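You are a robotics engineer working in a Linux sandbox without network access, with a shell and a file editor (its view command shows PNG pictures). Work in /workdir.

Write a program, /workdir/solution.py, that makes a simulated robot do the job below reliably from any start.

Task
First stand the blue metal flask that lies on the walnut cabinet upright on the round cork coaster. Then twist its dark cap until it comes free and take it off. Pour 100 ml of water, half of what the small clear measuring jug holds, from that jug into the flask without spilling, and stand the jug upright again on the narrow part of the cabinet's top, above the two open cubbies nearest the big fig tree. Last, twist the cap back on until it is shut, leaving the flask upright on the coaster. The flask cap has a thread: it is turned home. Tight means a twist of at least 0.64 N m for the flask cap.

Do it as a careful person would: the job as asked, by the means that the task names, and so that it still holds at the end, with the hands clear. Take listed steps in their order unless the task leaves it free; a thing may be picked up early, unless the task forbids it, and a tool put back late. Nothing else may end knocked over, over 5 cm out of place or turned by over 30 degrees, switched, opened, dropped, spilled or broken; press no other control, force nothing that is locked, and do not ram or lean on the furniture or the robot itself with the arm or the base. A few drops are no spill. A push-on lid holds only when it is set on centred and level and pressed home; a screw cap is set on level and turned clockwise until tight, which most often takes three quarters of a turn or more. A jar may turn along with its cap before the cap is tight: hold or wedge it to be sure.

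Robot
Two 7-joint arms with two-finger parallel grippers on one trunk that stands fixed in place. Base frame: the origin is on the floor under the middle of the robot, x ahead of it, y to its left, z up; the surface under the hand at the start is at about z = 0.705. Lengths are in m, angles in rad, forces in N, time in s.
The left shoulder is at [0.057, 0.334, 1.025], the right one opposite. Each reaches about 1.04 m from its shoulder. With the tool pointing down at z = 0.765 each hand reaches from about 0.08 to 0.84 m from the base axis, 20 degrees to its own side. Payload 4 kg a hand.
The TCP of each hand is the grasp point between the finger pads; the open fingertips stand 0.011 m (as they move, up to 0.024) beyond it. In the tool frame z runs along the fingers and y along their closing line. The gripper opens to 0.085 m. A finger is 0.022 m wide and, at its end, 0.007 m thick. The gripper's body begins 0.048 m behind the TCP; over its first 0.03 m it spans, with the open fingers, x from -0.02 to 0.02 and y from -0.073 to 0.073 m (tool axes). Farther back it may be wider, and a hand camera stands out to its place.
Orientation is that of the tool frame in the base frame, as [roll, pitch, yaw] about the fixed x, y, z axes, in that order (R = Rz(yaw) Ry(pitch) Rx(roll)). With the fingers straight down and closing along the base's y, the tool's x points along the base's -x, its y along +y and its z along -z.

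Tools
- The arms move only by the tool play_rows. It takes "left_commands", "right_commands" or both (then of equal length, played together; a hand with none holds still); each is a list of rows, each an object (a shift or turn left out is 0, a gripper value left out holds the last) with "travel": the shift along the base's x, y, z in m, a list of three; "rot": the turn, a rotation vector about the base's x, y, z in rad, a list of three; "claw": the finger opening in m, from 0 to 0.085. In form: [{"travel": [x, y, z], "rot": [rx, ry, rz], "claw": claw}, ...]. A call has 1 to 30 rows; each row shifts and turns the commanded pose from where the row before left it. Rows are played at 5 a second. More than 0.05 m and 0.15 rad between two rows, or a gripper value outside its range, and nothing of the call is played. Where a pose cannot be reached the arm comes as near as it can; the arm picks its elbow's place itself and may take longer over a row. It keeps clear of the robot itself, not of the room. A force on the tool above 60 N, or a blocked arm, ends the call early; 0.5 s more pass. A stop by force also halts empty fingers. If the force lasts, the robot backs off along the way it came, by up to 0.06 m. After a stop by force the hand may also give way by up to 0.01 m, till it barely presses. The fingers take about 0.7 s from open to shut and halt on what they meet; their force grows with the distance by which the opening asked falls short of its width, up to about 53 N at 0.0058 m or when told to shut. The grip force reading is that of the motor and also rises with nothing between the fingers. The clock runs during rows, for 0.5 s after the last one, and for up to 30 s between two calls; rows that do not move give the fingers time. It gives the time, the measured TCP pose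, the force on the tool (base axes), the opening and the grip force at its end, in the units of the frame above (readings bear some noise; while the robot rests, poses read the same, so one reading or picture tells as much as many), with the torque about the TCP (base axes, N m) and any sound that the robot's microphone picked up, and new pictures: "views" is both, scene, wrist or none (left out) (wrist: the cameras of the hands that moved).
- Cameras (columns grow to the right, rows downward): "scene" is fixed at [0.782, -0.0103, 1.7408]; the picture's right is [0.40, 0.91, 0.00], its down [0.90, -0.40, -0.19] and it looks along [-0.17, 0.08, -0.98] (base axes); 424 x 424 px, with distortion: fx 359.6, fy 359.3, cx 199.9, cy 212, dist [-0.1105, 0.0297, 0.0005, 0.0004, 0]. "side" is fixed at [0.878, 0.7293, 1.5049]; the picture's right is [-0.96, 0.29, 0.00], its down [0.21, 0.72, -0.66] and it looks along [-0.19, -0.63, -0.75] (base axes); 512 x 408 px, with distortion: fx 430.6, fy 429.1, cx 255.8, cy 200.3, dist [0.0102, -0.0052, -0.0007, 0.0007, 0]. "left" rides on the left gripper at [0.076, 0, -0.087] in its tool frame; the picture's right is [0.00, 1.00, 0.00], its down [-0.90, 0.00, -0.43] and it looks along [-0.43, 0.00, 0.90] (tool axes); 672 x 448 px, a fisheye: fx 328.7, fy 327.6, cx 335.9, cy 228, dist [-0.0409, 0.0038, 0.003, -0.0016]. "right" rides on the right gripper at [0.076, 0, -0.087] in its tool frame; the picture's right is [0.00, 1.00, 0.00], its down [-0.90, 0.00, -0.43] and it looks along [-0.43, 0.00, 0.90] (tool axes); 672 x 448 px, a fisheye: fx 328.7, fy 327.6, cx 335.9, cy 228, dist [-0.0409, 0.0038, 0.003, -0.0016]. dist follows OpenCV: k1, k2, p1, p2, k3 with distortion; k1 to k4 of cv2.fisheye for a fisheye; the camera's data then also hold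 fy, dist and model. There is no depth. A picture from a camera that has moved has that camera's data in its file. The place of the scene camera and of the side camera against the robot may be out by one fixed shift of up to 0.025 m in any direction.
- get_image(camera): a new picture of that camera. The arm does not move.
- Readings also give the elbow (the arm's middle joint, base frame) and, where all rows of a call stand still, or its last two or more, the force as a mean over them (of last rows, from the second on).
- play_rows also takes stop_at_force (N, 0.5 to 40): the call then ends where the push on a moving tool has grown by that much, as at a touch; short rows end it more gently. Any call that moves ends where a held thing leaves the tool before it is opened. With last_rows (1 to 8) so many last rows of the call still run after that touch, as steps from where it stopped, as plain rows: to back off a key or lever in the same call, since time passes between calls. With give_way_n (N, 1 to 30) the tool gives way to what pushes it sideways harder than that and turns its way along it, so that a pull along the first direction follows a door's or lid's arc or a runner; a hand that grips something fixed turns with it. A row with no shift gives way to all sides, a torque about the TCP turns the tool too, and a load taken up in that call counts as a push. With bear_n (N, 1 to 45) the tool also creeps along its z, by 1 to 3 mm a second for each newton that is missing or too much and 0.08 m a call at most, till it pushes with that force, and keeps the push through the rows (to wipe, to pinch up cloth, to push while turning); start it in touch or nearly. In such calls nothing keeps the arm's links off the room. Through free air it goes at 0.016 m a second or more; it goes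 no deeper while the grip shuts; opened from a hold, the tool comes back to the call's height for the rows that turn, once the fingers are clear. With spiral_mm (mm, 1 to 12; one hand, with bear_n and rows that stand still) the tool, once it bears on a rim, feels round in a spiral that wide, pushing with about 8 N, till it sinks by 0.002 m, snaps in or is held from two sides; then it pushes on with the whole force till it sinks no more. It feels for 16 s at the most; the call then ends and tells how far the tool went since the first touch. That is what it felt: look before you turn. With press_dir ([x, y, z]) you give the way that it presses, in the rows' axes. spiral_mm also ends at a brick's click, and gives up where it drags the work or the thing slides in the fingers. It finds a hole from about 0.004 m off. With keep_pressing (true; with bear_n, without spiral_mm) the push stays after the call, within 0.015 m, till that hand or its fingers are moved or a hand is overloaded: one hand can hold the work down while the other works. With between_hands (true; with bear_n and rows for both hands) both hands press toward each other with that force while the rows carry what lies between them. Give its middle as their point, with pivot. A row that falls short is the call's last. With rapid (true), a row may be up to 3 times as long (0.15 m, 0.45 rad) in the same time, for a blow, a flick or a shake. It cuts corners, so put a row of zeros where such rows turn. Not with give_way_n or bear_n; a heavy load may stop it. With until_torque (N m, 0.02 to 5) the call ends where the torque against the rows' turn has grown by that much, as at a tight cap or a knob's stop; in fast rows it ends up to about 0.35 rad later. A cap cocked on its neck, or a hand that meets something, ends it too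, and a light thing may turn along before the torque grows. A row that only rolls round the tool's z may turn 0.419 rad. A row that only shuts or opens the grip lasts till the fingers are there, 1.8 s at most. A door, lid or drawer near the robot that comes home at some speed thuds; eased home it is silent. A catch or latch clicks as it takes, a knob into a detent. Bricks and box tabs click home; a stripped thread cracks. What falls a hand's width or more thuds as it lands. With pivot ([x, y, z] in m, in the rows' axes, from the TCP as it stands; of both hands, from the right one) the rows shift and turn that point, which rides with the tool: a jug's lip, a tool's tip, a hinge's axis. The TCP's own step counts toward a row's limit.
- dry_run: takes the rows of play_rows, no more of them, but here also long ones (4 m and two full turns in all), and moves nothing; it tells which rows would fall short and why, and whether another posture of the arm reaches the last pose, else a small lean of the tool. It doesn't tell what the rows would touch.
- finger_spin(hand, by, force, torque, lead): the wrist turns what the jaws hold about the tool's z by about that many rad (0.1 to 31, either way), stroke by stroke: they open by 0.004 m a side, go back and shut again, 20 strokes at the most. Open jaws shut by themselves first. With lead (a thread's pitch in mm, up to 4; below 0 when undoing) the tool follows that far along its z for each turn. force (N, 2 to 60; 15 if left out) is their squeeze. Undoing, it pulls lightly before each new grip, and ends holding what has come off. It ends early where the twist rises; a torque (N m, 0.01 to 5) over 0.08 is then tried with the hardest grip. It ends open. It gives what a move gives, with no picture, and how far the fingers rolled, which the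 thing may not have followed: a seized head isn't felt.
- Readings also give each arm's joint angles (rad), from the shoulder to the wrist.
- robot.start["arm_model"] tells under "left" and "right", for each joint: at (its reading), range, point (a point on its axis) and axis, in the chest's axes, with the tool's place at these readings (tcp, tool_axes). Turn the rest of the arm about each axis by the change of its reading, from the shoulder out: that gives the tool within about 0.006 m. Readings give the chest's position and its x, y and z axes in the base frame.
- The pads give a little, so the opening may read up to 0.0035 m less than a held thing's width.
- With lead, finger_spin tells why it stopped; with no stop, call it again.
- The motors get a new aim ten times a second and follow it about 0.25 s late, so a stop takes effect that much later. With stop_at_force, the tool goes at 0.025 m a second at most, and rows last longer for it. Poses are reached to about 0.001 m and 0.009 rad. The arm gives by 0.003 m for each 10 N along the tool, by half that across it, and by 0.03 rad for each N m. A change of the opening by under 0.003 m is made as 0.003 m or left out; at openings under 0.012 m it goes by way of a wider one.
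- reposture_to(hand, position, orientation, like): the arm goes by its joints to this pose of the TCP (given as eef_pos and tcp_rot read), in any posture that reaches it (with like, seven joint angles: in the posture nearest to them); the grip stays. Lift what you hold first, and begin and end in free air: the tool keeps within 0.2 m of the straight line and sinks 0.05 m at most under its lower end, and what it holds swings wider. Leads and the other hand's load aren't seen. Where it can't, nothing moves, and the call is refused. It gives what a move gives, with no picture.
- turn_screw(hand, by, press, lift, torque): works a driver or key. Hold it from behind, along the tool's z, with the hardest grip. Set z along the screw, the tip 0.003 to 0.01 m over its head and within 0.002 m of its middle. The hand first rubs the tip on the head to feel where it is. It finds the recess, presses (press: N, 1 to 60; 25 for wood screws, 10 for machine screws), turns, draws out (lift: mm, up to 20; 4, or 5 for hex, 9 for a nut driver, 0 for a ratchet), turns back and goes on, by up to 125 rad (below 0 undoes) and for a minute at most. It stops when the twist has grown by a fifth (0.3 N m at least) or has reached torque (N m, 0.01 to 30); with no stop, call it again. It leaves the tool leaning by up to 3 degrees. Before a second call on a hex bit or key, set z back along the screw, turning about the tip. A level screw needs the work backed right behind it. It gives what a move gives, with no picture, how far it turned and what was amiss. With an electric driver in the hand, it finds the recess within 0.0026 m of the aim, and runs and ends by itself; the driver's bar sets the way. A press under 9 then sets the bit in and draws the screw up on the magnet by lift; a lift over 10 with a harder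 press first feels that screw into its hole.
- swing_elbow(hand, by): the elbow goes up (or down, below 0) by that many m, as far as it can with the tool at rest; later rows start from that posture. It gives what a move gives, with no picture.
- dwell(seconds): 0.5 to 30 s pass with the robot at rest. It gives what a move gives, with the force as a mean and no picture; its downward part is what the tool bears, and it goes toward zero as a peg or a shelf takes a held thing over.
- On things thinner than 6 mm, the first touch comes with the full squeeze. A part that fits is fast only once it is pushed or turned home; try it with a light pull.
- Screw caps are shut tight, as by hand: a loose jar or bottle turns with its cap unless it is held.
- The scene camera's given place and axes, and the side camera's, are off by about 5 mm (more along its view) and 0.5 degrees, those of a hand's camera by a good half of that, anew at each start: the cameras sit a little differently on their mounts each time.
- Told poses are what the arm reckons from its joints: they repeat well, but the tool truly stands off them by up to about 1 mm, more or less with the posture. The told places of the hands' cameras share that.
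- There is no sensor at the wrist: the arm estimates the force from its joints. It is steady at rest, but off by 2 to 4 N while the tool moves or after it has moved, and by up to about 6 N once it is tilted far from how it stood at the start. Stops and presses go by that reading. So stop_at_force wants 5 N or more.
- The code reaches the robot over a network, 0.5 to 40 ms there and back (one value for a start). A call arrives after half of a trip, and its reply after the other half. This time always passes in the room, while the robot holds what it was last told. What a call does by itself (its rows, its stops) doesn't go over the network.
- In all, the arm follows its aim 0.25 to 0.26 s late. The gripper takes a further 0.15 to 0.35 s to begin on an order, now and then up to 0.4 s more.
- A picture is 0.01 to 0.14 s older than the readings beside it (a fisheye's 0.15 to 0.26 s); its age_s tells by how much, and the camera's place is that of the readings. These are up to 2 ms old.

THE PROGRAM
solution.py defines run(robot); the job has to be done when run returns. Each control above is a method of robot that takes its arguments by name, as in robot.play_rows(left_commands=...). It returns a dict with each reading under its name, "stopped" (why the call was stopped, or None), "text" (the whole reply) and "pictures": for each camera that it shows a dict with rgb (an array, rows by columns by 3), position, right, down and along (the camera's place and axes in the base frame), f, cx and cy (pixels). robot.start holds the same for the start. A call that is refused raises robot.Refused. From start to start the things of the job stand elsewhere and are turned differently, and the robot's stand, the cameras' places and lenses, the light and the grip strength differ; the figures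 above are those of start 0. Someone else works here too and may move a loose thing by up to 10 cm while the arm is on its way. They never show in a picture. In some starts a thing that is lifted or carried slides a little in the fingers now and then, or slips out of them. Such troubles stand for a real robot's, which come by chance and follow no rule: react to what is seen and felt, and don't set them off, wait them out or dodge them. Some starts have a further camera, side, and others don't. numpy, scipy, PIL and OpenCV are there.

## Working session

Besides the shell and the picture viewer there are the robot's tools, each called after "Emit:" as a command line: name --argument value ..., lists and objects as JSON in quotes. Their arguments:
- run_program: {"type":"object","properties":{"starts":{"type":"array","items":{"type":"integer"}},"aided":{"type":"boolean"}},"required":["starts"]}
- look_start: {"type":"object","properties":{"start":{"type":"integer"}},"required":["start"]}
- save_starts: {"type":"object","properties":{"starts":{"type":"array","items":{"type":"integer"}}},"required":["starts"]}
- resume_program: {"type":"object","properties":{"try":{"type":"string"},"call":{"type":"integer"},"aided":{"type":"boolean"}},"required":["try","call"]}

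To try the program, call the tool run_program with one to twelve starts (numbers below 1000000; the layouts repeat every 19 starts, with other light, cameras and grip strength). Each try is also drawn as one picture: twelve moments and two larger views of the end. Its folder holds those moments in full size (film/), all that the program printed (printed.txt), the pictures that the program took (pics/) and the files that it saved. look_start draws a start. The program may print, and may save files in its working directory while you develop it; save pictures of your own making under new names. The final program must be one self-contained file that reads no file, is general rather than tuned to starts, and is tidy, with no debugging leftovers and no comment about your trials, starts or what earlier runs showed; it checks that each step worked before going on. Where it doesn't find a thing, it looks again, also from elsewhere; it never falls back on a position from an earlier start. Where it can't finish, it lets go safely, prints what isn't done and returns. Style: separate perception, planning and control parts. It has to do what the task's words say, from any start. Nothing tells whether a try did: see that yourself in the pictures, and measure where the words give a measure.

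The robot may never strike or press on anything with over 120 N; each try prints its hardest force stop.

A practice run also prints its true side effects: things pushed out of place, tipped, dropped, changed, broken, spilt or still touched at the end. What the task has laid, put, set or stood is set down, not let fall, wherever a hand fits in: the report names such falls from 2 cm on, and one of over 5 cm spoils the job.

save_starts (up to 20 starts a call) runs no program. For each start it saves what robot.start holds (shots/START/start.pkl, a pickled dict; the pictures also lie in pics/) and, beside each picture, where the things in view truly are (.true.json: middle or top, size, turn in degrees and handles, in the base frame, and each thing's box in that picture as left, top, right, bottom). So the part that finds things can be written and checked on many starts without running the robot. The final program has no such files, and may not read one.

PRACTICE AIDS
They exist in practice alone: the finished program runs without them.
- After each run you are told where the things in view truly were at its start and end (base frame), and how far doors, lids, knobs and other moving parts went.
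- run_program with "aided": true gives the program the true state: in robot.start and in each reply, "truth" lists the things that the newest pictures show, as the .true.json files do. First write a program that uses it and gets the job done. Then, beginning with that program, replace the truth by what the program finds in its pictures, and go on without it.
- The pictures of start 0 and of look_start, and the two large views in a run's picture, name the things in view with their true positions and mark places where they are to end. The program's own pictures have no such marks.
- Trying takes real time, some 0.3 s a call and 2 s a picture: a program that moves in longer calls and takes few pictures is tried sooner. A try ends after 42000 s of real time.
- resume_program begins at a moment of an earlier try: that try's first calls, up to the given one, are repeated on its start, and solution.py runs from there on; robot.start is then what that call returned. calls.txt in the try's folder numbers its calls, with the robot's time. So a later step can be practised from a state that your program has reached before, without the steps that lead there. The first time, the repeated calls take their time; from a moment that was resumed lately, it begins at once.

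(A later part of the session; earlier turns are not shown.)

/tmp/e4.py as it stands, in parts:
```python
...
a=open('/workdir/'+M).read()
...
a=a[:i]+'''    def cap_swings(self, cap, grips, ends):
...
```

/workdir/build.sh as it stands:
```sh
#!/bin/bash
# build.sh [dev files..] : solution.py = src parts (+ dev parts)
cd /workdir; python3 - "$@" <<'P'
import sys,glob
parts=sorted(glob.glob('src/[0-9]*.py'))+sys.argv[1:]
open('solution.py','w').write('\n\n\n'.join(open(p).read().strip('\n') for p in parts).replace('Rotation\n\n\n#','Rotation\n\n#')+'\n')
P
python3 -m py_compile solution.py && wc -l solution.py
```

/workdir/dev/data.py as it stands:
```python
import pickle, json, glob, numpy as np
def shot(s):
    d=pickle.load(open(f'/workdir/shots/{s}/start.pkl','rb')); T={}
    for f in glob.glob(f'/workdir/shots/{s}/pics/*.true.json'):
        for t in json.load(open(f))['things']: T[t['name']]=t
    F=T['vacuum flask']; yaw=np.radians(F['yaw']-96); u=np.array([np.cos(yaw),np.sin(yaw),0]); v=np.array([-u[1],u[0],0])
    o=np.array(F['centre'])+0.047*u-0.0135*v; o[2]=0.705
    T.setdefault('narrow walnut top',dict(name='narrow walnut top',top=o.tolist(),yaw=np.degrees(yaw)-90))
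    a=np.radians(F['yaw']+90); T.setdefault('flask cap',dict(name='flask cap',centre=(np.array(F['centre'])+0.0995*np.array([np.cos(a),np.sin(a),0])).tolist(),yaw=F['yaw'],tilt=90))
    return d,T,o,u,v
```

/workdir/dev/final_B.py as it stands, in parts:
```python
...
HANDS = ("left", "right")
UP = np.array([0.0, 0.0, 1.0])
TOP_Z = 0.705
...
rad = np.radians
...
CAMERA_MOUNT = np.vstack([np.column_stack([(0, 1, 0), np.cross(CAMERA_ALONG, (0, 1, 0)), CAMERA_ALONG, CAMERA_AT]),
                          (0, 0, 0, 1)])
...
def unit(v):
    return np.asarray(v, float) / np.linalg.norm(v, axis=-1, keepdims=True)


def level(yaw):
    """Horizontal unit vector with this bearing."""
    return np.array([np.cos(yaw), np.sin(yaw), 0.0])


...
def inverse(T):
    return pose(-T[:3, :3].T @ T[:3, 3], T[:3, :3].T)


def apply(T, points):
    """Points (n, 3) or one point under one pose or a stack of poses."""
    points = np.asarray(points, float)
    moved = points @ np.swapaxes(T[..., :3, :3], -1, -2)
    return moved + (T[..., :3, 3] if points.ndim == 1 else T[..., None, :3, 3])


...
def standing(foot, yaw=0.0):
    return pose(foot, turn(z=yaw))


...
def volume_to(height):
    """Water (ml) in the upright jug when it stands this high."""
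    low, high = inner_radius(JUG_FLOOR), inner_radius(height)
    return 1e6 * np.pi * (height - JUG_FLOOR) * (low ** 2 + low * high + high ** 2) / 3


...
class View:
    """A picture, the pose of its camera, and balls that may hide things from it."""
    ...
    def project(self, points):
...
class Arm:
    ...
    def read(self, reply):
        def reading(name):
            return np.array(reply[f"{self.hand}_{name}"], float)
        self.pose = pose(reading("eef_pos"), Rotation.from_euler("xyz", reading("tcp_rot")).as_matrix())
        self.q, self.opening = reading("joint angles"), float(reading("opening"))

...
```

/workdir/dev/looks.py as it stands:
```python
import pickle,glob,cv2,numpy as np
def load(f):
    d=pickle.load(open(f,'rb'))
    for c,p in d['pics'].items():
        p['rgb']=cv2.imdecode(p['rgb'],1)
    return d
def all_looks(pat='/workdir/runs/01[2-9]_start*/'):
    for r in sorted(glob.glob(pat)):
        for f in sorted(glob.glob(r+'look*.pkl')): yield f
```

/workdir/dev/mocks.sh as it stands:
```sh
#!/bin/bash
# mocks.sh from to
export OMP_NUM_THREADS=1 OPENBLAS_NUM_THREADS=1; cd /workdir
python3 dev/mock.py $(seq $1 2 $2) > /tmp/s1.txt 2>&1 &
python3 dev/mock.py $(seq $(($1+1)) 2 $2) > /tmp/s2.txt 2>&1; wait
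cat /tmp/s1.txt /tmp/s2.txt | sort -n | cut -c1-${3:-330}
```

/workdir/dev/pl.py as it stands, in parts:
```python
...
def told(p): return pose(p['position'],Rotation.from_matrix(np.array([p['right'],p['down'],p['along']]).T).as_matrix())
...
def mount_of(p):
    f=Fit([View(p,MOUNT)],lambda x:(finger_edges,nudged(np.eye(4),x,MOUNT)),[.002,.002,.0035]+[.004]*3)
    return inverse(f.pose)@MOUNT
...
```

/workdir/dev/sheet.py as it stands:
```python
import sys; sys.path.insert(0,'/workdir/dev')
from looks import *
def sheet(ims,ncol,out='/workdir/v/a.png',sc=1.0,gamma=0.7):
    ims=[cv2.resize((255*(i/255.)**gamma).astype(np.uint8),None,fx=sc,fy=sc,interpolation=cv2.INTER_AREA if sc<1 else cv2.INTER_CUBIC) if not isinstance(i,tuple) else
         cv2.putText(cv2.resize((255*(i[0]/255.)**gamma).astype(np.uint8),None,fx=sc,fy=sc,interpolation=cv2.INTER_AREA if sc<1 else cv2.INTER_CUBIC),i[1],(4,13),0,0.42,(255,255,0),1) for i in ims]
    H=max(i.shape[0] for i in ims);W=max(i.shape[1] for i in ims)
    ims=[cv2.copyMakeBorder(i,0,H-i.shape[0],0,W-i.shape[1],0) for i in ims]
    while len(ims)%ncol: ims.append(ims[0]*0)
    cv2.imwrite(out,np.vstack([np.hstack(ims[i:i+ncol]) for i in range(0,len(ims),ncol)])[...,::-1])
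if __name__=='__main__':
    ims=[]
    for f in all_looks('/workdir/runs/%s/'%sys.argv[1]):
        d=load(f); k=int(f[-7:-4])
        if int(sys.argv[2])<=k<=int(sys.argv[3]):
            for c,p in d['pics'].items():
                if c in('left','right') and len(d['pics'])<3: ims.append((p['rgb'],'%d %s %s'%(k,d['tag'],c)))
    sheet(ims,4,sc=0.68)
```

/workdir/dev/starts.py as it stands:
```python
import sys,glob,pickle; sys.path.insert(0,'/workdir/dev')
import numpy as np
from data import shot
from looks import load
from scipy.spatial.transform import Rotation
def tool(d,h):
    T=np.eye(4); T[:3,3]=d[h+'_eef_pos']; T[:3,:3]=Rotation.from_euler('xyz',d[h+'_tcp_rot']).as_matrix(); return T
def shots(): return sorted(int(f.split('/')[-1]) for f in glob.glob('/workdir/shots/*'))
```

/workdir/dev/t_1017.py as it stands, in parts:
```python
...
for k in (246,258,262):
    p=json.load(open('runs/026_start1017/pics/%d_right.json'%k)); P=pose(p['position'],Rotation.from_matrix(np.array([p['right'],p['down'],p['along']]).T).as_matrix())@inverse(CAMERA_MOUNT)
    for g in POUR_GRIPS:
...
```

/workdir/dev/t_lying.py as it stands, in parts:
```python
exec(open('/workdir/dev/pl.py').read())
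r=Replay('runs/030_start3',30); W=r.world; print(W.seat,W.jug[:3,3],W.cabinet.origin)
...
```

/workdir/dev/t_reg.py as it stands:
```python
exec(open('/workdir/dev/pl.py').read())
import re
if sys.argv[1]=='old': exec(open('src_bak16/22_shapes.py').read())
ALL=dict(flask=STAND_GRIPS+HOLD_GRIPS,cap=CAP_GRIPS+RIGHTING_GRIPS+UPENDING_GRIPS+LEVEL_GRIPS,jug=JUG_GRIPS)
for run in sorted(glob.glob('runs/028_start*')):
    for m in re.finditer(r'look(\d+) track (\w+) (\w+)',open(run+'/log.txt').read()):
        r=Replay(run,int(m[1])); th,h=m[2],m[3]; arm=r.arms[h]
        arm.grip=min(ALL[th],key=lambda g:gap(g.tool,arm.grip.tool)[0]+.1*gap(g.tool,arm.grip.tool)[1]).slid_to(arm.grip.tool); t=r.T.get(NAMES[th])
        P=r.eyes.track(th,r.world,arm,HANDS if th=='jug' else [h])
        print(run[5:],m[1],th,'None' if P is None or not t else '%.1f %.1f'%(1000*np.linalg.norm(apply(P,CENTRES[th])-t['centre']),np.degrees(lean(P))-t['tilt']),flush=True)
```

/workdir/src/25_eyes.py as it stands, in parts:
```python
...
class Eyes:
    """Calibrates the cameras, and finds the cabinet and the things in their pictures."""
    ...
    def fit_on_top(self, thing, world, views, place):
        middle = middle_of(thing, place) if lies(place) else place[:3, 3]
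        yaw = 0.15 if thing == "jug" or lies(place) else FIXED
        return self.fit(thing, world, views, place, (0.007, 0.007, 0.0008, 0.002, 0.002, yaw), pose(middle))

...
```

```bash
cd /workdir; LIMIT=250 timeout 570 dev/mocks.sh 0 18 110; ./build.sh; awk 'length>120{print FILENAME": "FNR}' solution.py; diff dev/final_B.py solution.py
```

```text
0  jug 0.05 -0.15 sim 366 real 69 repo 12 meaN shaN star oper pour shur Nonr  []
1  jug -0.10 0.05 sim 412 real 36 repo 11 meaN shaN star oper pour shur Nonr  []
2  jug 0.00 0.00 sim 391 real 50 repo 13 meaN shaN star oper pour shur Nonr  []
3  jug 0.00 -0.05 sim 464 real 76 repo 10 meaN shaN star oper pour shur Nonr  []
4  jug -0.05 0.00 sim 410 real 58 repo 11 meaN shaN star oper pour shur Nonr  []
5  jug -0.05 0.05 sim 342 real 20 repo 7 meaN shaN star oper pour shur Nonr  []
6  jug 0.00 0.10 sim 541 real 29 repo 8 meaN shaN stal stal opel poul poul shul Nonl  []
7  jug -0.05 0.00 sim 387 real 74 repo 15 meaN shaN star oper pour shur Nonr  []
8  jug -0.10 0.00 sim 401 real 90 repo 12 meaN shaN star oper pour shur Nonr  []
9  jug -0.05 0.05 sim 472 real 31 repo 13 meaN shaN star oper pour shur Nonr  []
10  jug -0.05 0.05 sim 507 real 22 repo 13 meaN shaN star oper pour shur Nonr  []
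11  jug -0.10 0.05 sim 364 real 51 repo 11 meaN shaN star oper pour shur Nonr  []
12  jug 0.00 0.10 sim 455 real 60 repo 11 meaN shaN stal opel poul shul Nonl  []
13  jug 0.05 -0.20 sim 339 real 37 repo 8 meaN shaN star oper pour shur Nonr  []
14  jug 0.05 -0.15 sim 345 real 54 repo 10 meaN shaN star oper pour shur Nonr  []
15  jug -0.10 -0.10 sim 377 real 59 repo 13 meaN shaN star oper pour shur Nonr  []
16  jug 0.05 -0.15 sim 313 real 26 repo 7 meaN shaN star oper pour shur Nonr  []
17  jug -0.10 0.05 sim 402 real 48 repo 18 meaN shaN star oper pour shur Nonr  []
18  jug 0.05 -0.20 sim 320 real 20 repo 7 meaN shaN star oper pour shur Nonr  []
2512 solution.py
536c536,537
<     def flanks(self, cue, low, high, n):
---
>     def flanks(self, cue, low, high, n, end_on=0.95):
>         """They run together when the eye is nearly over the body; end_on tells from where on they don't count."""
541c542
<                        np.abs(self.grazing) < 0.95)
---
>                        np.abs(self.grazing) < end_on)
599c600
<     yield from cone.flanks(bluer, 0.012, SHOULDER_H - 0.003, 24)
---
>     yield from cone.flanks(bluer, 0.012, SHOULDER_H - 0.003, 24, 0.8)
921c922
<         The cap shows little of its tilt, and a flask that is held low shows neither end; these are not measured.
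---
>         The cap shows little of its tilt, and a flask that is held low may show neither end; these are not measured.
923a925,926
>         top_shows = any(view.shows(apply(arm.held, FLASK_H * UP)) for view in views)
>         sink = FIXED if arm.grip.unslid in HOLD_GRIPS and not top_shows else 0.005
925c928
<         sink = FIXED if arm.grip.unslid in HOLD_GRIPS else 0.005
---
>         sinks, swings = (17, 32) if thing == "flask" else (10, 8)
929,930c932,934
<         steps = itertools.product(range(-4, 5), range(-10, 6), range(-8, 9))
<         grid = nudged(arm.held, np.array([(0.005 * x, 0, sink * z, 0, swing * a, 0) for x, z, a in steps]), pads)
---
>         shifts = np.array([(0.005 * x, 0, sink * z, 0, 0, 0) for x in range(-4, 5) for z in range(-sinks, 6)])
>         turns = np.outer(range(-swings, swings + 1), (0, 0, 0, 0, swing, 0))
>         grid = np.concatenate([nudged(place, turns, pads) for place in nudged(arm.held, shifts, pads)])
1935c1939
<         seen = self.eyes.track(arm.grip.thing, self.world, arm, HANDS if arm.grip.thing == "jug" else [arm.hand])
---
>         seen = self.eyes.track(arm.grip.thing, self.world, arm, [arm.hand] if arm.grip.thing == "cap" else HANDS)
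1976c1980,1981
<         A stop higher up than expected is believed only when it comes again on a new try.
---
>         A stop higher up than expected is believed only when it comes again on a new try. A flask that seems to
>         have slid down in the fingers has to be felt to stand.
1981,1982c1986,1989
<             arm.move([shifted(goal @ arm.grip.tool, 0.035 * UP)], NEAR)
<             arm.lower(shifted(goal @ arm.grip.tool, -0.002 * UP), 10)
---
>             T = goal @ arm.grip.tool
>             doubt = max((T - goal @ arm.grip.unslid.tool)[2, 3], 0) * (thing == "flask")
>             arm.move([shifted(T, 0.035 * UP)], NEAR)
>             arm.lower(shifted(T, -(0.002 + doubt) * UP), 10)
```

```bash
cd /workdir; export OMP_NUM_THREADS=1; python3 dev/t_reg.py new > /tmp/r_new.txt & (python3 /tmp/t2.py 1 own | awk '$4>6' > /tmp/own.txt); wait; paste /tmp/r_old.txt /tmp/r_new.txt | awk '($9-$4>0.8)||($9>4)'; echo own-only low grips; cat /tmp/own.txt
```

```text
028_start1010 53 jug 0.6 -0.3	028_start1010 53 jug 1.5 -0.3
028_start1017 20 jug 6.3 1.4	028_start1017 20 jug 6.3 1.4
028_start95 31 flask 1.0 -0.2	028_start95 31 flask 2.0 -1.7
own-only low grips
030_start16 66 low 8.9 0.0 s0.57 ev18/7 was [4, 0, -1] 1.2s
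030_start3 71 low 7.6 -0.0 s0.64 ev23/2 was [-7, 0, 2] 1.2s
030_start3 72 low 8.1 1.2 s0.63 ev23/0 was [-8, 0, 3] 1.4s
030_start3 73 low 7.7 0.8 s0.62 ev22/1 was [-7, 0, 2] 1.4s
030_start9 82 low 6.8 -0.1 s0.54 ev18/-5 was [5, 1, -1] 1.8s
```

```bash
cd /workdir; ./build.sh; cp solution.py dev/final_C.py; md5sum solution.py
```

```text
2512 solution.py
ef0fa9c2cba02d8b9c1eb1b4f0c805d1  solution.py
```

Emit:
run_program --starts '[1031,1032,1033,1034,1035,1036,1037,1038,1039,1040,1041,1042]'

```text
start 1031: the program ran to its end; ended at 534 s after 275 calls; force stops 0; side effects: none; picture: runs/031_start1031/film.png
truly, at the start (base frame, m): vacuum flask middle [0.813, 0.182, 0.738], turned 96.0 degrees; coaster middle [0.864, 0.033, 0.708], turned 110.0 degrees; measuring jug middle [0.803, -0.155, 0.777], turned 75.0 degrees; narrow walnut top top [0.86, 0.168, 0.705], turned -90.0 degrees; flask cap middle [0.714, 0.172, 0.738], turned 96.0 degrees
truly, at the end (base frame, m): vacuum flask middle [0.862, 0.031, 0.812], turned -93.0 degrees; coaster middle [0.865, 0.033, 0.708], turned 110.0 degrees; measuring jug middle [0.802, 0.227, 0.777], turned 125.0 degrees; narrow walnut top top [0.86, 0.168, 0.705], turned -90.0 degrees; flask cap middle [0.862, 0.031, 0.912], turned -42.0 degrees; dark cloth middle [0.854, -0.403, 0.721], its own corners [[0.833, -0.383, 0.706], [0.783, -0.44, 0.721], [0.911, -0.51, 0.706], [0.913, -0.363, 0.706]], 37% lying open
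Trouble: the left hand was stopped in row 11 (left hand): the held thing left the tool; the commanded pose is now the measured one.

start 1032: the program ran to its end; ended at 738 s after 401 calls; force stops 0; side effects: none; picture: runs/031_start1032/film.png
truly, at the start (base frame, m): vacuum flask middle [0.863, 0.132, 0.738], turned 96.0 degrees; coaster middle [0.971, -0.07, 0.708], turned -99.0 degrees; measuring jug middle [0.813, -0.185, 0.777], turned -89.0 degrees; narrow walnut top top [0.91, 0.118, 0.705], turned -90.0 degrees; flask cap middle [0.764, 0.122, 0.738], turned 96.0 degrees
truly, at the end (base frame, m): vacuum flask middle [0.968, -0.065, 0.812], turned -108.0 degrees; coaster middle [0.971, -0.07, 0.708], turned -99.0 degrees; measuring jug middle [0.915, 0.205, 0.777], turned -96.0 degrees; narrow walnut top top [0.91, 0.118, 0.705], turned -90.0 degrees; flask cap middle [0.968, -0.065, 0.912], turned -94.0 degrees; dark cloth middle [0.904, -0.453, 0.721], its own corners [[0.883, -0.433, 0.706], [0.833, -0.49, 0.721], [0.961, -0.56, 0.706], [0.963, -0.413, 0.706]], 37% lying open

start 1033: the program ran to its end; ended at 573 s after 266 calls; force stops 0; side effects: none; picture: runs/031_start1033/film.png
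truly, at the start (base frame, m): vacuum flask middle [0.813, 0.182, 0.738], turned 96.0 degrees; coaster middle [0.749, 0.016, 0.708], turned 96.0 degrees; measuring jug middle [0.903, -0.149, 0.777], turned 71.0 degrees; narrow walnut top top [0.86, 0.169, 0.705], turned -90.0 degrees; flask cap middle [0.714, 0.173, 0.738], turned 96.0 degrees
truly, at the end (base frame, m): vacuum flask middle [0.749, 0.016, 0.812], turned -109.0 degrees; coaster middle [0.75, 0.016, 0.708], turned 96.0 degrees; measuring jug middle [0.805, 0.177, 0.777], turned 122.0 degrees; narrow walnut top top [0.86, 0.169, 0.705], turned -90.0 degrees; flask cap middle [0.749, 0.016, 0.912], turned 21.0 degrees; dark cloth middle [0.854, -0.403, 0.721], its own corners [[0.834, -0.383, 0.706], [0.783, -0.44, 0.721], [0.911, -0.51, 0.706], [0.913, -0.363, 0.706]], 37% lying open

start 1034: the program ran to its end; ended at 572 s after 265 calls; force stops 0; side effects: none; picture: runs/031_start1034/film.png
truly, at the start (base frame, m): vacuum flask middle [0.763, 0.182, 0.738], turned 96.0 degrees; coaster middle [0.742, -0.064, 0.708], turned 118.0 degrees; measuring jug middle [0.928, -0.123, 0.777], turned 52.0 degrees; narrow walnut top top [0.81, 0.168, 0.705], turned -90.0 degrees; flask cap middle [0.664, 0.172, 0.738], turned 96.0 degrees
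truly, at the end (base frame, m): vacuum flask middle [0.74, -0.065, 0.812], turned -115.0 degrees; coaster middle [0.744, -0.063, 0.708], turned 119.0 degrees; measuring jug middle [0.717, 0.155, 0.777], turned -66.0 degrees; narrow walnut top top [0.81, 0.168, 0.705], turned -90.0 degrees; flask cap middle [0.74, -0.065, 0.912], turned -15.0 degrees; dark cloth middle [0.804, -0.403, 0.721], its own corners [[0.783, -0.383, 0.706], [0.733, -0.44, 0.721], [0.861, -0.51, 0.706], [0.863, -0.363, 0.706]], 37% lying open

start 1035: the program ran to its end; ended at 627 s after 323 calls; force stops 0; side effects: none; picture: runs/031_start1035/film.png
truly, at the start (base frame, m): vacuum flask middle [0.813, 0.082, 0.738], turned 96.0 degrees; coaster middle [0.916, -0.034, 0.708], turned 85.0 degrees; measuring jug middle [0.854, -0.18, 0.777], turned 13.0 degrees; narrow walnut top top [0.86, 0.068, 0.705], turned -90.0 degrees; flask cap middle [0.714, 0.072, 0.738], turned 96.0 degrees
truly, at the end (base frame, m): vacuum flask middle [0.911, -0.034, 0.812], turned -106.0 degrees; coaster middle [0.917, -0.033, 0.708], turned 85.0 degrees; measuring jug middle [0.809, 0.103, 0.777], turned -88.0 degrees; narrow walnut top top [0.86, 0.068, 0.705], turned -90.0 degrees; flask cap middle [0.911, -0.034, 0.912], turned -25.0 degrees; dark cloth middle [0.854, -0.503, 0.721], its own corners [[0.833, -0.483, 0.706], [0.783, -0.54, 0.721], [0.911, -0.61, 0.706], [0.913, -0.463, 0.706]], 37% lying open

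start 1036: the program ran to its end; ended at 688 s after 369 calls; force stops 0; side effects: none; picture: runs/031_start1036/film.png
truly, at the start (base frame, m): vacuum flask middle [0.813, 0.132, 0.738], turned 96.0 degrees; coaster middle [0.957, -0.002, 0.708], turned 113.0 degrees; measuring jug middle [0.892, -0.175, 0.777], turned 21.0 degrees
truly, at the end (base frame, m): vacuum flask middle [0.952, -0.002, 0.812], turned -100.0 degrees; coaster middle [0.958, -0.002, 0.708], turned 113.0 degrees; measuring jug middle [0.816, 0.154, 0.777], turned -70.0 degrees; narrow walnut top top [0.86, 0.118, 0.705], turned -90.0 degrees; flask cap middle [0.952, -0.002, 0.912], turned 4.0 degrees; dark cloth middle [0.854, -0.453, 0.721], its own corners [[0.833, -0.433, 0.706], [0.783, -0.49, 0.721], [0.911, -0.56, 0.706], [0.913, -0.413, 0.706]], 37% lying open

start 1037: the program ran to its end; ended at 545 s after 258 calls; force stops 0; side effects: none; picture: runs/031_start1037/film.png
truly, at the start (base frame, m): vacuum flask middle [0.763, 0.182, 0.738], turned 96.0 degrees; coaster middle [0.838, 0.059, 0.708], turned -8.0 degrees; measuring jug middle [0.798, -0.085, 0.777], turned -172.0 degrees; narrow walnut top top [0.81, 0.168, 0.705], turned -90.0 degrees; flask cap middle [0.664, 0.172, 0.738], turned 96.0 degrees
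truly, at the end (base frame, m): vacuum flask middle [0.834, 0.057, 0.812], turned -96.0 degrees; coaster middle [0.839, 0.059, 0.708], turned -8.0 degrees; measuring jug middle [0.715, 0.205, 0.777], turned -66.0 degrees; narrow walnut top top [0.81, 0.168, 0.705], turned -90.0 degrees; flask cap middle [0.834, 0.057, 0.912], turned 47.0 degrees; dark cloth middle [0.804, -0.403, 0.721], its own corners [[0.783, -0.383, 0.706], [0.733, -0.44, 0.721], [0.861, -0.51, 0.706], [0.863, -0.363, 0.706]], 37% lying open

start 1038: the program ran to its end; ended at 657 s after 289 calls; force stops 0; side effects: none; picture: runs/031_start1038/film.png
truly, at the start (base frame, m): vacuum flask middle [0.516, 0.704, 0.738], turned 141.0 degrees; coaster middle [0.676, 0.695, 0.708], turned -51.0 degrees; measuring jug middle [0.612, 0.522, 0.777], turned 101.0 degrees; narrow walnut top top [0.56, 0.728, 0.705], turned -45.0 degrees; flask cap middle [0.453, 0.627, 0.738], turned 141.0 degrees
truly, at the end (base frame, m): vacuum flask middle [0.676, 0.694, 0.812], turned -110.0 degrees; coaster middle [0.677, 0.695, 0.708], turned -51.0 degrees; measuring jug middle [0.479, 0.81, 0.777], turned 124.0 degrees; narrow walnut top top [0.56, 0.728, 0.705], turned -45.0 degrees; flask cap middle [0.676, 0.694, 0.912], turned -62.0 degrees

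start 1039: the program ran to its end; ended at 513 s after 242 calls; force stops 0; side effects: none; picture: runs/031_start1039/film.png
truly, at the start (base frame, m): vacuum flask middle [0.813, 0.082, 0.738], turned 96.0 degrees; coaster middle [0.78, -0.04, 0.708], turned -90.0 degrees; measuring jug middle [0.842, -0.205, 0.777], turned -28.0 degrees; narrow walnut top top [0.86, 0.069, 0.705], turned -90.0 degrees; flask cap middle [0.714, 0.073, 0.738], turned 96.0 degrees
truly, at the end (base frame, m): vacuum flask middle [0.776, -0.041, 0.812], turned -97.0 degrees; coaster middle [0.78, -0.04, 0.708], turned -90.0 degrees; measuring jug middle [0.914, -0.146, 0.777], turned -78.0 degrees; narrow walnut top top [0.86, 0.069, 0.705], turned -90.0 degrees; flask cap middle [0.776, -0.041, 0.912], turned 19.0 degrees; dark cloth middle [0.854, -0.503, 0.721], its own corners [[0.834, -0.483, 0.706], [0.783, -0.54, 0.721], [0.911, -0.61, 0.706], [0.913, -0.463, 0.706]], 37% lying open

start 1040: the program ran to its end; ended at 517 s after 239 calls; force stops 0; side effects: none; picture: runs/031_start1040/film.png
truly, at the start (base frame, m): vacuum flask middle [0.813, 0.132, 0.738], turned 96.0 degrees; coaster middle [0.748, 0.0, 0.708], turned 1.0 degrees; measuring jug middle [0.891, -0.155, 0.777], turned -21.0 degrees; narrow walnut top top [0.86, 0.118, 0.705], turned -90.0 degrees; flask cap middle [0.714, 0.122, 0.738], turned 96.0 degrees
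truly, at the end (base frame, m): vacuum flask middle [0.75, -0.002, 0.812], turned -110.0 degrees; coaster middle [0.749, 0.001, 0.708], turned 2.0 degrees; measuring jug middle [0.915, -0.048, 0.777], turned -70.0 degrees; narrow walnut top top [0.86, 0.118, 0.705], turned -90.0 degrees; flask cap middle [0.75, -0.002, 0.912], turned 22.0 degrees; dark cloth middle [0.854, -0.453, 0.721], its own corners [[0.833, -0.433, 0.706], [0.783, -0.49, 0.721], [0.911, -0.56, 0.706], [0.913, -0.413, 0.706]], 37% lying open

start 1041: the program ran to its end; ended at 569 s after 263 calls; force stops 0; side effects: none; picture: runs/031_start1041/film.png
truly, at the start (base frame, m): vacuum flask middle [0.813, 0.132, 0.738], turned 96.0 degrees; coaster middle [0.724, -0.162, 0.708], turned -72.0 degrees; measuring jug middle [0.918, -0.199, 0.777], turned -122.0 degrees; flask cap middle [0.714, 0.122, 0.738], turned 96.0 degrees
truly, at the end (base frame, m): vacuum flask middle [0.72, -0.164, 0.812], turned -113.0 degrees; coaster middle [0.725, -0.161, 0.708], turned -71.0 degrees; measuring jug middle [0.755, 0.007, 0.777], turned -124.0 degrees; narrow walnut top top [0.86, 0.118, 0.705], turned -90.0 degrees; flask cap middle [0.72, -0.164, 0.912], turned -23.0 degrees; dark cloth middle [0.854, -0.453, 0.721], its own corners [[0.833, -0.433, 0.706], [0.783, -0.49, 0.721], [0.911, -0.56, 0.706], [0.913, -0.413, 0.706]], 37% lying open; pothos in a red pot middle [0.812, -0.712, 0.884], turned -90.0 degrees

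start 1042: the program ran to its end; ended at 484 s after 245 calls; force stops 0; side effects: none; picture: runs/031_start1042/film.png
truly, at the start (base frame, m): vacuum flask middle [0.813, 0.082, 0.738], turned 96.0 degrees; coaster middle [0.738, -0.055, 0.708], turned 164.0 degrees; measuring jug middle [0.832, -0.238, 0.777], turned -130.0 degrees; narrow walnut top top [0.86, 0.069, 0.705], turned -90.0 degrees; flask cap middle [0.714, 0.073, 0.738], turned 96.0 degrees
truly, at the end (base frame, m): vacuum flask middle [0.737, -0.056, 0.812], turned -117.0 degrees; coaster middle [0.741, -0.055, 0.708], turned 164.0 degrees; measuring jug middle [0.912, -0.091, 0.777], turned -72.0 degrees; narrow walnut top top [0.86, 0.069, 0.705], turned -90.0 degrees; flask cap middle [0.737, -0.056, 0.912], turned -116.0 degrees; dark cloth middle [0.854, -0.503, 0.721], its own corners [[0.834, -0.483, 0.706], [0.783, -0.54, 0.721], [0.911, -0.61, 0.706], [0.913, -0.463, 0.706]], 37% lying open
```

```bash
cd /workdir
cat > dev/t_left.py <<'E'
"""t_left.py RUN start:x0,y0,yaw0:x1,y1,yaw1 ... : water before and after, from the low looks, with the jug's true places"""
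exec(open('/workdir/dev/pl.py').read())
import json
from PIL import Image
ims=[]
for arg in sys.argv[2:]:
    start,*ends=arg.split(':'); run='runs/%s_start%s/pics/'%(sys.argv[1],start)
    def pic(n):
        p=json.load(open(run+n+'.json')); p['rgb']=np.array(Image.open(run+n+'.png').convert('RGB')); p.setdefault('f',p.get('fx')); return p
    names=sorted(f[:-5] for f in os.listdir(run) if f.endswith(('left.json','right.json'))); M={h:mount_of(pic('000_'+h)) for h in HANDS}; out=[]
    for k,e in enumerate(ends):
        x,y,yaw=map(float,e.split(',')); yaw=rad(yaw+180); P=standing(np.array([x,y,TOP_Z])+0.0145*level(yaw),yaw); got=[]
        for n in names:
            if (int(n[:3])<60)==bool(k): continue
            T=told(json.load(open(run+n+'.json'))); d=apply(P,0.04*UP)-T[:3,3]
            if np.linalg.norm(d)<0.33 and unit(d)@T[:3,2]>0.98 and -unit(d)[2]<0.5:
                v=View(pic(n),T@inverse(CAMERA_MOUNT)@M[n[4:]]); E=Eyes.__new__(Eyes); fits=[]
                for w in (0.012,0.018,0.024,0.03,0.036):
                    E.water=w; f=E.fit_on_top('jug',None,[v],P); fits.append((f.evidence,w+f.values[6],f))
                _,w,f=max(fits,key=lambda t:t[0]); got.append(volume_to(w-Eyes.MENISCUS)); last=(v,f.pose,w)
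        out.append(got)
        if k and got:
            v,Q,w=last; c=v.project(apply(Q,0.03*UP)).astype(int); im=np.clip(v.rgb*1.6,0,255).astype(np.uint8); im=np.pad(im,((100,100),(100,100),(0,0)))[c[1]+20:c[1]+180,c[0]:c[0]+200]
            im=im if v.place[2,1]<0 else im[::-1,::-1]; im=im.copy(); cv2.putText(im,start,(4,14),0,.5,(255,255,0)); ims.append(im)
    print(start,'before',np.round(out[0]),'after',np.round(out[1]),'poured (200 - after) %.0f'%(200-np.median(out[1])),flush=True)
if ims: Image.fromarray(np.vstack([np.hstack((ims+[0*ims[0]]*6)[i:i+6]) for i in range(0,len(ims),6)])).save('v/a.png')
E
OMP_NUM_THREADS=1 python3 dev/t_left.py 031 1031:.803,-.155,75:.802,.227,125 1032:.813,-.185,-89:.915,.205,-96 1033:.903,-.149,71:.805,.177,122 1034:.928,-.123,52:.717,.155,-66 1035:.854,-.18,13:.809,.103,-88 1036:.892,-.175,21:.816,.154,-70 1037:.798,-.085,-172:.715,.205,-66 1038:.612,.522,101:.479,.81,124 1039:.842,-.205,-28:.914,-.146,-78 1040:.891,-.155,-21:.915,-.048,-70 1041:.918,-.199,-122:.755,.007,-124 1042:.832,-.238,-130:.912,-.091,-72
python3 - <<'E'
from PIL import Image, ImageDraw
import glob
ims=[]
for f in sorted(glob.glob('/workdir/runs/031_start*/film.png')):
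    im=Image.open(f).convert('RGB').crop((120,600,520,1000)).resize((300,300)); ImageDraw.Draw(im).text((4,4),f[-13:-9],fill='yellow'); ims.append(im)
S=Image.new('RGB',(1200,900))
for i,im in enumerate(ims): S.paste(im,(300*(i%4),300*(i//4)))
S.save('/workdir/v/b.png')
E
```

```text
1031 before [199. 197.] after [100.  99.] poured (200 - after) 100
1032 before [201. 199.] after [83. 95. 96.] poured (200 - after) 105
1033 before [198. 198.] after [99. 98.] poured (200 - after) 101
1034 before [198. 195.] after [100. 100.] poured (200 - after) 100
1035 before [199. 198.] after [105. 101.] poured (200 - after) 97
1036 before [198. 202.] after [97. 96.] poured (200 - after) 103
1037 before [198. 199.] after [100. 100.] poured (200 - after) 100
1038 before [197. 195.] after [97. 95.] poured (200 - after) 104
1039 before [199. 197.] after [106. 106.] poured (200 - after) 94
1040 before [199. 200.] after [ 98. 101.] poured (200 - after) 100
1041 before [198. 195.] after [103. 104.] poured (200 - after) 96
1042 before [201. 196.] after [94. 92.] poured (200 - after) 107
```

View /workdir/v/a.png

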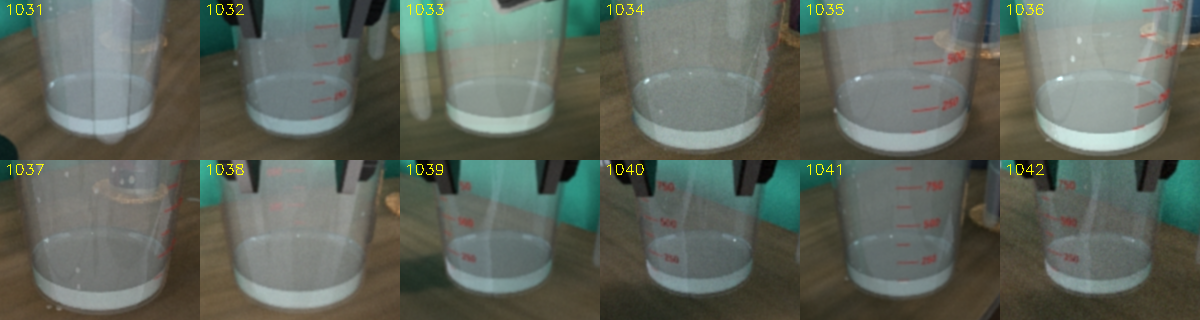

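View /workdir/v/b.png

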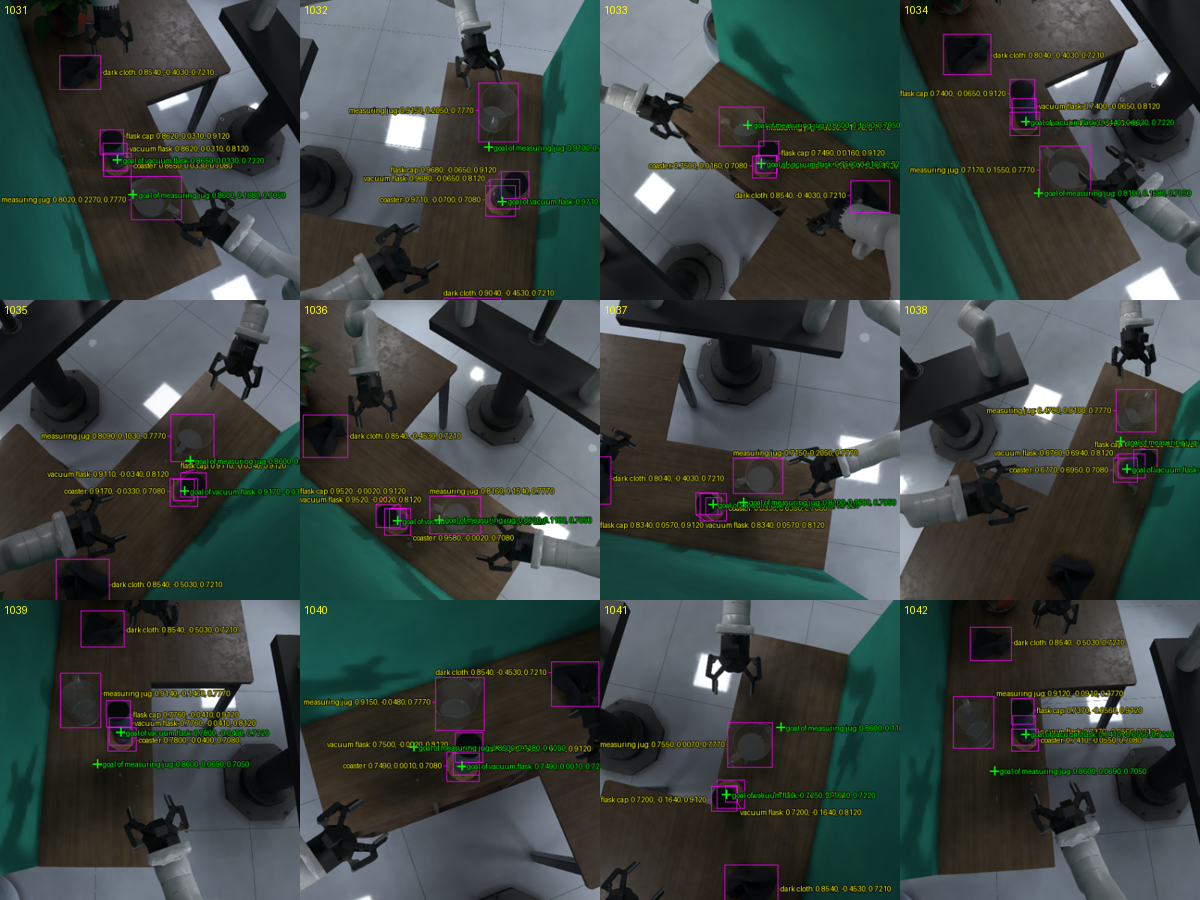

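Emit:
run_program --starts '[1043,1044,1045,1046,1047,1048,1049,1057,1067,1086,1070,1073]'

```text
start 1043: the program ran to its end; ended at 686 s after 322 calls; force stops 0; side effects: none; picture: runs/032_start1043/film.png
truly, at the start (base frame, m): vacuum flask middle [0.763, 0.182, 0.738], turned 96.0 degrees; coaster middle [0.821, 0.05, 0.708], turned -137.0 degrees; measuring jug middle [0.856, -0.12, 0.777], turned 179.0 degrees; narrow walnut top top [0.81, 0.168, 0.705], turned -90.0 degrees; flask cap middle [0.664, 0.172, 0.738], turned 96.0 degrees
truly, at the end (base frame, m): vacuum flask middle [0.817, 0.052, 0.812], turned -114.0 degrees; coaster middle [0.827, 0.051, 0.708], turned -138.0 degrees; measuring jug middle [0.719, 0.204, 0.777], turned -63.0 degrees; narrow walnut top top [0.81, 0.168, 0.705], turned -90.0 degrees; flask cap middle [0.817, 0.052, 0.912], turned -15.0 degrees; dark cloth middle [0.804, -0.403, 0.721], its own corners [[0.783, -0.383, 0.706], [0.733, -0.44, 0.721], [0.861, -0.51, 0.706], [0.863, -0.363, 0.706]], 37% lying open
Trouble: the cap slipped out of the left hand.

start 1044: the program ran to its end; ended at 777 s after 391 calls; force stops 0; side effects: none; picture: runs/032_start1044/film.png
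truly, at the start (base frame, m): vacuum flask middle [0.813, 0.082, 0.738], turned 96.0 degrees; coaster middle [0.757, -0.046, 0.708], turned 74.0 degrees; measuring jug middle [0.814, -0.266, 0.777], turned -105.0 degrees; flask cap middle [0.714, 0.072, 0.738], turned 96.0 degrees
truly, at the end (base frame, m): vacuum flask middle [0.757, -0.045, 0.812], turned -112.0 degrees; coaster middle [0.759, -0.047, 0.708], turned 73.0 degrees; measuring jug middle [0.914, -0.145, 0.777], turned -77.0 degrees; narrow walnut top top [0.86, 0.068, 0.705], turned -90.0 degrees; flask cap middle [0.757, -0.045, 0.912], turned -29.0 degrees; dark cloth middle [0.854, -0.503, 0.721], its own corners [[0.833, -0.483, 0.706], [0.783, -0.54, 0.721], [0.911, -0.61, 0.706], [0.913, -0.463, 0.706]], 37% lying open
Trouble: the cap slipped out of the left hand.
Trouble: the left hand was stopped in row 7 (left hand): the held thing left the tool; the commanded pose is now the measured one.
Trouble: the cap slipped out of the left hand.

start 1045: the program ran to its end; ended at 541 s after 261 calls; force stops 0; side effects: none; picture: runs/032_start1045/film.png
truly, at the start (base frame, m): vacuum flask middle [0.763, 0.182, 0.738], turned 96.0 degrees; coaster middle [0.683, 0.012, 0.708], turned -175.0 degrees; measuring jug middle [0.743, -0.153, 0.777], turned 179.0 degrees; narrow walnut top top [0.81, 0.168, 0.705], turned -90.0 degrees; flask cap middle [0.664, 0.172, 0.738], turned 96.0 degrees
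truly, at the end (base frame, m): vacuum flask middle [0.681, 0.012, 0.812], turned -103.0 degrees; coaster middle [0.686, 0.01, 0.708], turned -175.0 degrees; measuring jug middle [0.864, 0.054, 0.777], turned -62.0 degrees; narrow walnut top top [0.81, 0.168, 0.705], turned -90.0 degrees; flask cap middle [0.681, 0.012, 0.912], turned -80.0 degrees; dark cloth middle [0.804, -0.403, 0.721], its own corners [[0.783, -0.383, 0.706], [0.733, -0.44, 0.721], [0.861, -0.51, 0.706], [0.863, -0.363, 0.706]], 37% lying open

start 1046: the program ran to its end; ended at 637 s after 311 calls; force stops 0; side effects: none; picture: runs/032_start1046/film.png
truly, at the start (base frame, m): vacuum flask middle [0.863, 0.082, 0.738], turned 96.0 degrees; coaster middle [0.844, -0.075, 0.708], turned 179.0 degrees; measuring jug middle [0.822, -0.241, 0.777], turned -17.0 degrees; flask cap middle [0.764, 0.073, 0.738], turned 96.0 degrees
truly, at the end (base frame, m): vacuum flask middle [0.839, -0.076, 0.812], turned -103.0 degrees; coaster middle [0.847, -0.076, 0.708], turned 178.0 degrees; measuring jug middle [0.806, 0.105, 0.777], turned -106.0 degrees; narrow walnut top top [0.91, 0.069, 0.705], turned -90.0 degrees; flask cap middle [0.839, -0.076, 0.912], turned -34.0 degrees; dark cloth middle [0.904, -0.503, 0.721], its own corners [[0.884, -0.483, 0.706], [0.833, -0.54, 0.721], [0.961, -0.61, 0.706], [0.963, -0.463, 0.706]], 37% lying open

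start 1047: the program ran to its end; ended at 545 s after 270 calls; force stops 0; side effects: none; picture: runs/032_start1047/film.png
truly, at the start (base frame, m): vacuum flask middle [0.863, 0.132, 0.738], turned 96.0 degrees; coaster middle [0.775, -0.007, 0.708], turned -19.0 degrees; measuring jug middle [0.975, -0.073, 0.777], turned 116.0 degrees; flask cap middle [0.764, 0.122, 0.738], turned 96.0 degrees
truly, at the end (base frame, m): vacuum flask middle [0.775, -0.009, 0.812], turned -109.0 degrees; coaster middle [0.777, -0.008, 0.708], turned -19.0 degrees; measuring jug middle [0.907, 0.13, 0.777], turned 119.0 degrees; narrow walnut top top [0.91, 0.118, 0.705], turned -90.0 degrees; flask cap middle [0.775, -0.009, 0.912], turned -58.0 degrees; dark cloth middle [0.904, -0.453, 0.721], its own corners [[0.883, -0.433, 0.706], [0.833, -0.49, 0.721], [0.961, -0.56, 0.706], [0.963, -0.413, 0.706]], 37% lying open

start 1048: the program ran to its end; ended at 641 s after 332 calls; force stops 0; side effects: none; picture: runs/032_start1048/film.png
truly, at the start (base frame, m): vacuum flask middle [0.763, 0.082, 0.738], turned 96.0 degrees; coaster middle [0.699, -0.226, 0.708], turned -157.0 degrees; measuring jug middle [0.901, -0.113, 0.777], turned 159.0 degrees; narrow walnut top top [0.81, 0.068, 0.705], turned -90.0 degrees; flask cap middle [0.664, 0.072, 0.738], turned 96.0 degrees
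truly, at the end (base frame, m): vacuum flask middle [0.696, -0.228, 0.812], turned -132.0 degrees; coaster middle [0.7, -0.227, 0.708], turned -157.0 degrees; measuring jug middle [0.766, 0.005, 0.777], turned -78.0 degrees; narrow walnut top top [0.81, 0.068, 0.705], turned -90.0 degrees; flask cap middle [0.696, -0.228, 0.912], turned -52.0 degrees; dark cloth middle [0.804, -0.503, 0.721], its own corners [[0.783, -0.483, 0.706], [0.733, -0.54, 0.721], [0.861, -0.61, 0.706], [0.863, -0.463, 0.706]], 37% lying open; pothos in a red pot middle [0.762, -0.762, 0.884], turned -90.0 degrees

start 1049: the program ran to its end; ended at 617 s after 292 calls; force stops 0; side effects: none; picture: runs/032_start1049/film.png
truly, at the start (base frame, m): vacuum flask middle [0.813, 0.132, 0.738], turned 96.0 degrees; coaster middle [0.798, -0.176, 0.708], turned -13.0 degrees; measuring jug middle [0.964, -0.107, 0.777], turned 176.0 degrees; flask cap middle [0.714, 0.122, 0.738], turned 96.0 degrees
truly, at the end (base frame, m): vacuum flask middle [0.797, -0.174, 0.812], turned -112.0 degrees; coaster middle [0.798, -0.175, 0.708], turned -12.0 degrees; measuring jug middle [0.821, 0.105, 0.777], turned -59.0 degrees; narrow walnut top top [0.86, 0.118, 0.705], turned -90.0 degrees; flask cap middle [0.797, -0.174, 0.912], turned -12.0 degrees; dark cloth middle [0.854, -0.453, 0.721], its own corners [[0.833, -0.433, 0.706], [0.783, -0.49, 0.721], [0.911, -0.56, 0.706], [0.913, -0.413, 0.706]], 37% lying open; pothos in a red pot middle [0.812, -0.712, 0.884], turned -90.0 degrees; plant saucer middle [0.825, -0.71, 0.714], turned -90.0 degrees

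start 1057: the program ran to its end; ended at 640 s after 296 calls; force stops 0; side effects: none; picture: runs/032_start1057/film.png
truly, at the start (base frame, m): vacuum flask middle [0.517, 0.704, 0.738], turned 141.0 degrees; coaster middle [0.677, 0.695, 0.708], turned -51.0 degrees; measuring jug middle [0.612, 0.522, 0.777], turned 101.0 degrees; narrow walnut top top [0.56, 0.727, 0.705], turned -45.0 degrees; flask cap middle [0.454, 0.627, 0.738], turned 141.0 degrees
truly, at the end (base frame, m): vacuum flask middle [0.677, 0.695, 0.812], turned -69.0 degrees; coaster middle [0.677, 0.695, 0.708], turned -51.0 degrees; measuring jug middle [0.481, 0.805, 0.777], turned 123.0 degrees; narrow walnut top top [0.56, 0.727, 0.705], turned -45.0 degrees; flask cap middle [0.677, 0.695, 0.912], turned -12.0 degrees
truly, parts that move: first walnut drawer slides from 0 (shut) to 270 (open) mm: 0 at the start, 0 to 0 on the way, 0 at the end

start 1067: the program ran to its end; ended at 635 s after 330 calls; force stops 0; side effects: none; picture: runs/032_start1067/film.png
truly, at the start (base frame, m): vacuum flask middle [0.763, 0.082, 0.738], turned 96.0 degrees; coaster middle [0.699, -0.226, 0.708], turned -157.0 degrees; measuring jug middle [0.901, -0.113, 0.777], turned 159.0 degrees; narrow walnut top top [0.81, 0.068, 0.705], turned -90.0 degrees; flask cap middle [0.664, 0.072, 0.738], turned 96.0 degrees
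truly, at the end (base frame, m): vacuum flask middle [0.698, -0.229, 0.812], turned -132.0 degrees; coaster middle [0.7, -0.227, 0.708], turned -157.0 degrees; measuring jug middle [0.765, 0.003, 0.777], turned -79.0 degrees; narrow walnut top top [0.81, 0.068, 0.705], turned -90.0 degrees; flask cap middle [0.698, -0.229, 0.912], turned -47.0 degrees; dark cloth middle [0.804, -0.503, 0.721], its own corners [[0.783, -0.483, 0.706], [0.733, -0.54, 0.721], [0.861, -0.61, 0.706], [0.863, -0.463, 0.706]], 37% lying open; pothos in a red pot middle [0.762, -0.762, 0.884], turned -90.0 degrees

start 1086: the program ran to its end; ended at 691 s after 318 calls; force stops 0; side effects: none; picture: runs/032_start1086/film.png
truly, at the start (base frame, m): vacuum flask middle [0.763, 0.082, 0.738], turned 96.0 degrees; coaster middle [0.699, -0.226, 0.708], turned -157.0 degrees; measuring jug middle [0.901, -0.113, 0.777], turned 159.0 degrees; narrow walnut top top [0.81, 0.068, 0.705], turned -90.0 degrees; flask cap middle [0.664, 0.072, 0.738], turned 96.0 degrees
truly, at the end (base frame, m): vacuum flask middle [0.678, -0.223, 0.812], turned -117.0 degrees; coaster middle [0.681, -0.222, 0.708], turned -168.0 degrees; measuring jug middle [0.817, 0.157, 0.777], turned -86.0 degrees; narrow walnut top top [0.81, 0.068, 0.705], turned -90.0 degrees; flask cap middle [0.678, -0.223, 0.912], turned -114.0 degrees; dark cloth middle [0.804, -0.503, 0.721], its own corners [[0.783, -0.483, 0.706], [0.733, -0.54, 0.721], [0.861, -0.61, 0.706], [0.863, -0.463, 0.706]], 37% lying open; pothos in a red pot middle [0.762, -0.762, 0.884], turned -90.0 degrees
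Trouble: the cap slipped out of the left hand.

start 1070: the program ran to its end; ended at 706 s after 397 calls; force stops 0; side effects: none; picture: runs/032_start1070/film.png
truly, at the start (base frame, m): vacuum flask middle [0.863, 0.132, 0.738], turned 96.0 degrees; coaster middle [0.971, -0.07, 0.708], turned -99.0 degrees; measuring jug middle [0.813, -0.185, 0.777], turned -89.0 degrees; narrow walnut top top [0.91, 0.118, 0.705], turned -90.0 degrees; flask cap middle [0.764, 0.122, 0.738], turned 96.0 degrees
truly, at the end (base frame, m): vacuum flask middle [0.967, -0.067, 0.812], turned -90.0 degrees; coaster middle [0.974, -0.069, 0.708], turned -99.0 degrees; measuring jug middle [0.91, 0.203, 0.777], turned -95.0 degrees; narrow walnut top top [0.91, 0.118, 0.705], turned -90.0 degrees; flask cap middle [0.967, -0.067, 0.912], turned -93.0 degrees; dark cloth middle [0.904, -0.453, 0.721], its own corners [[0.883, -0.433, 0.706], [0.833, -0.49, 0.721], [0.961, -0.56, 0.706], [0.963, -0.413, 0.706]], 37% lying open

start 1073: the program ran to its end; ended at 630 s after 343 calls; force stops 0; side effects: none; picture: runs/032_start1073/film.png
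truly, at the start (base frame, m): vacuum flask middle [0.813, 0.082, 0.738], turned 96.0 degrees; coaster middle [0.916, -0.034, 0.708], turned 85.0 degrees; measuring jug middle [0.854, -0.18, 0.777], turned 13.0 degrees; narrow walnut top top [0.86, 0.068, 0.705], turned -90.0 degrees; flask cap middle [0.714, 0.072, 0.738], turned 96.0 degrees
truly, at the end (base frame, m): vacuum flask middle [0.913, -0.038, 0.812], turned -107.0 degrees; coaster middle [0.915, -0.036, 0.708], turned 85.0 degrees; measuring jug middle [0.812, 0.104, 0.777], turned -87.0 degrees; narrow walnut top top [0.86, 0.068, 0.705], turned -90.0 degrees; flask cap middle [0.913, -0.038, 0.912], turned -53.0 degrees; dark cloth middle [0.854, -0.503, 0.721], its own corners [[0.833, -0.483, 0.706], [0.783, -0.54, 0.721], [0.911, -0.61, 0.706], [0.913, -0.463, 0.706]], 37% lying open
```

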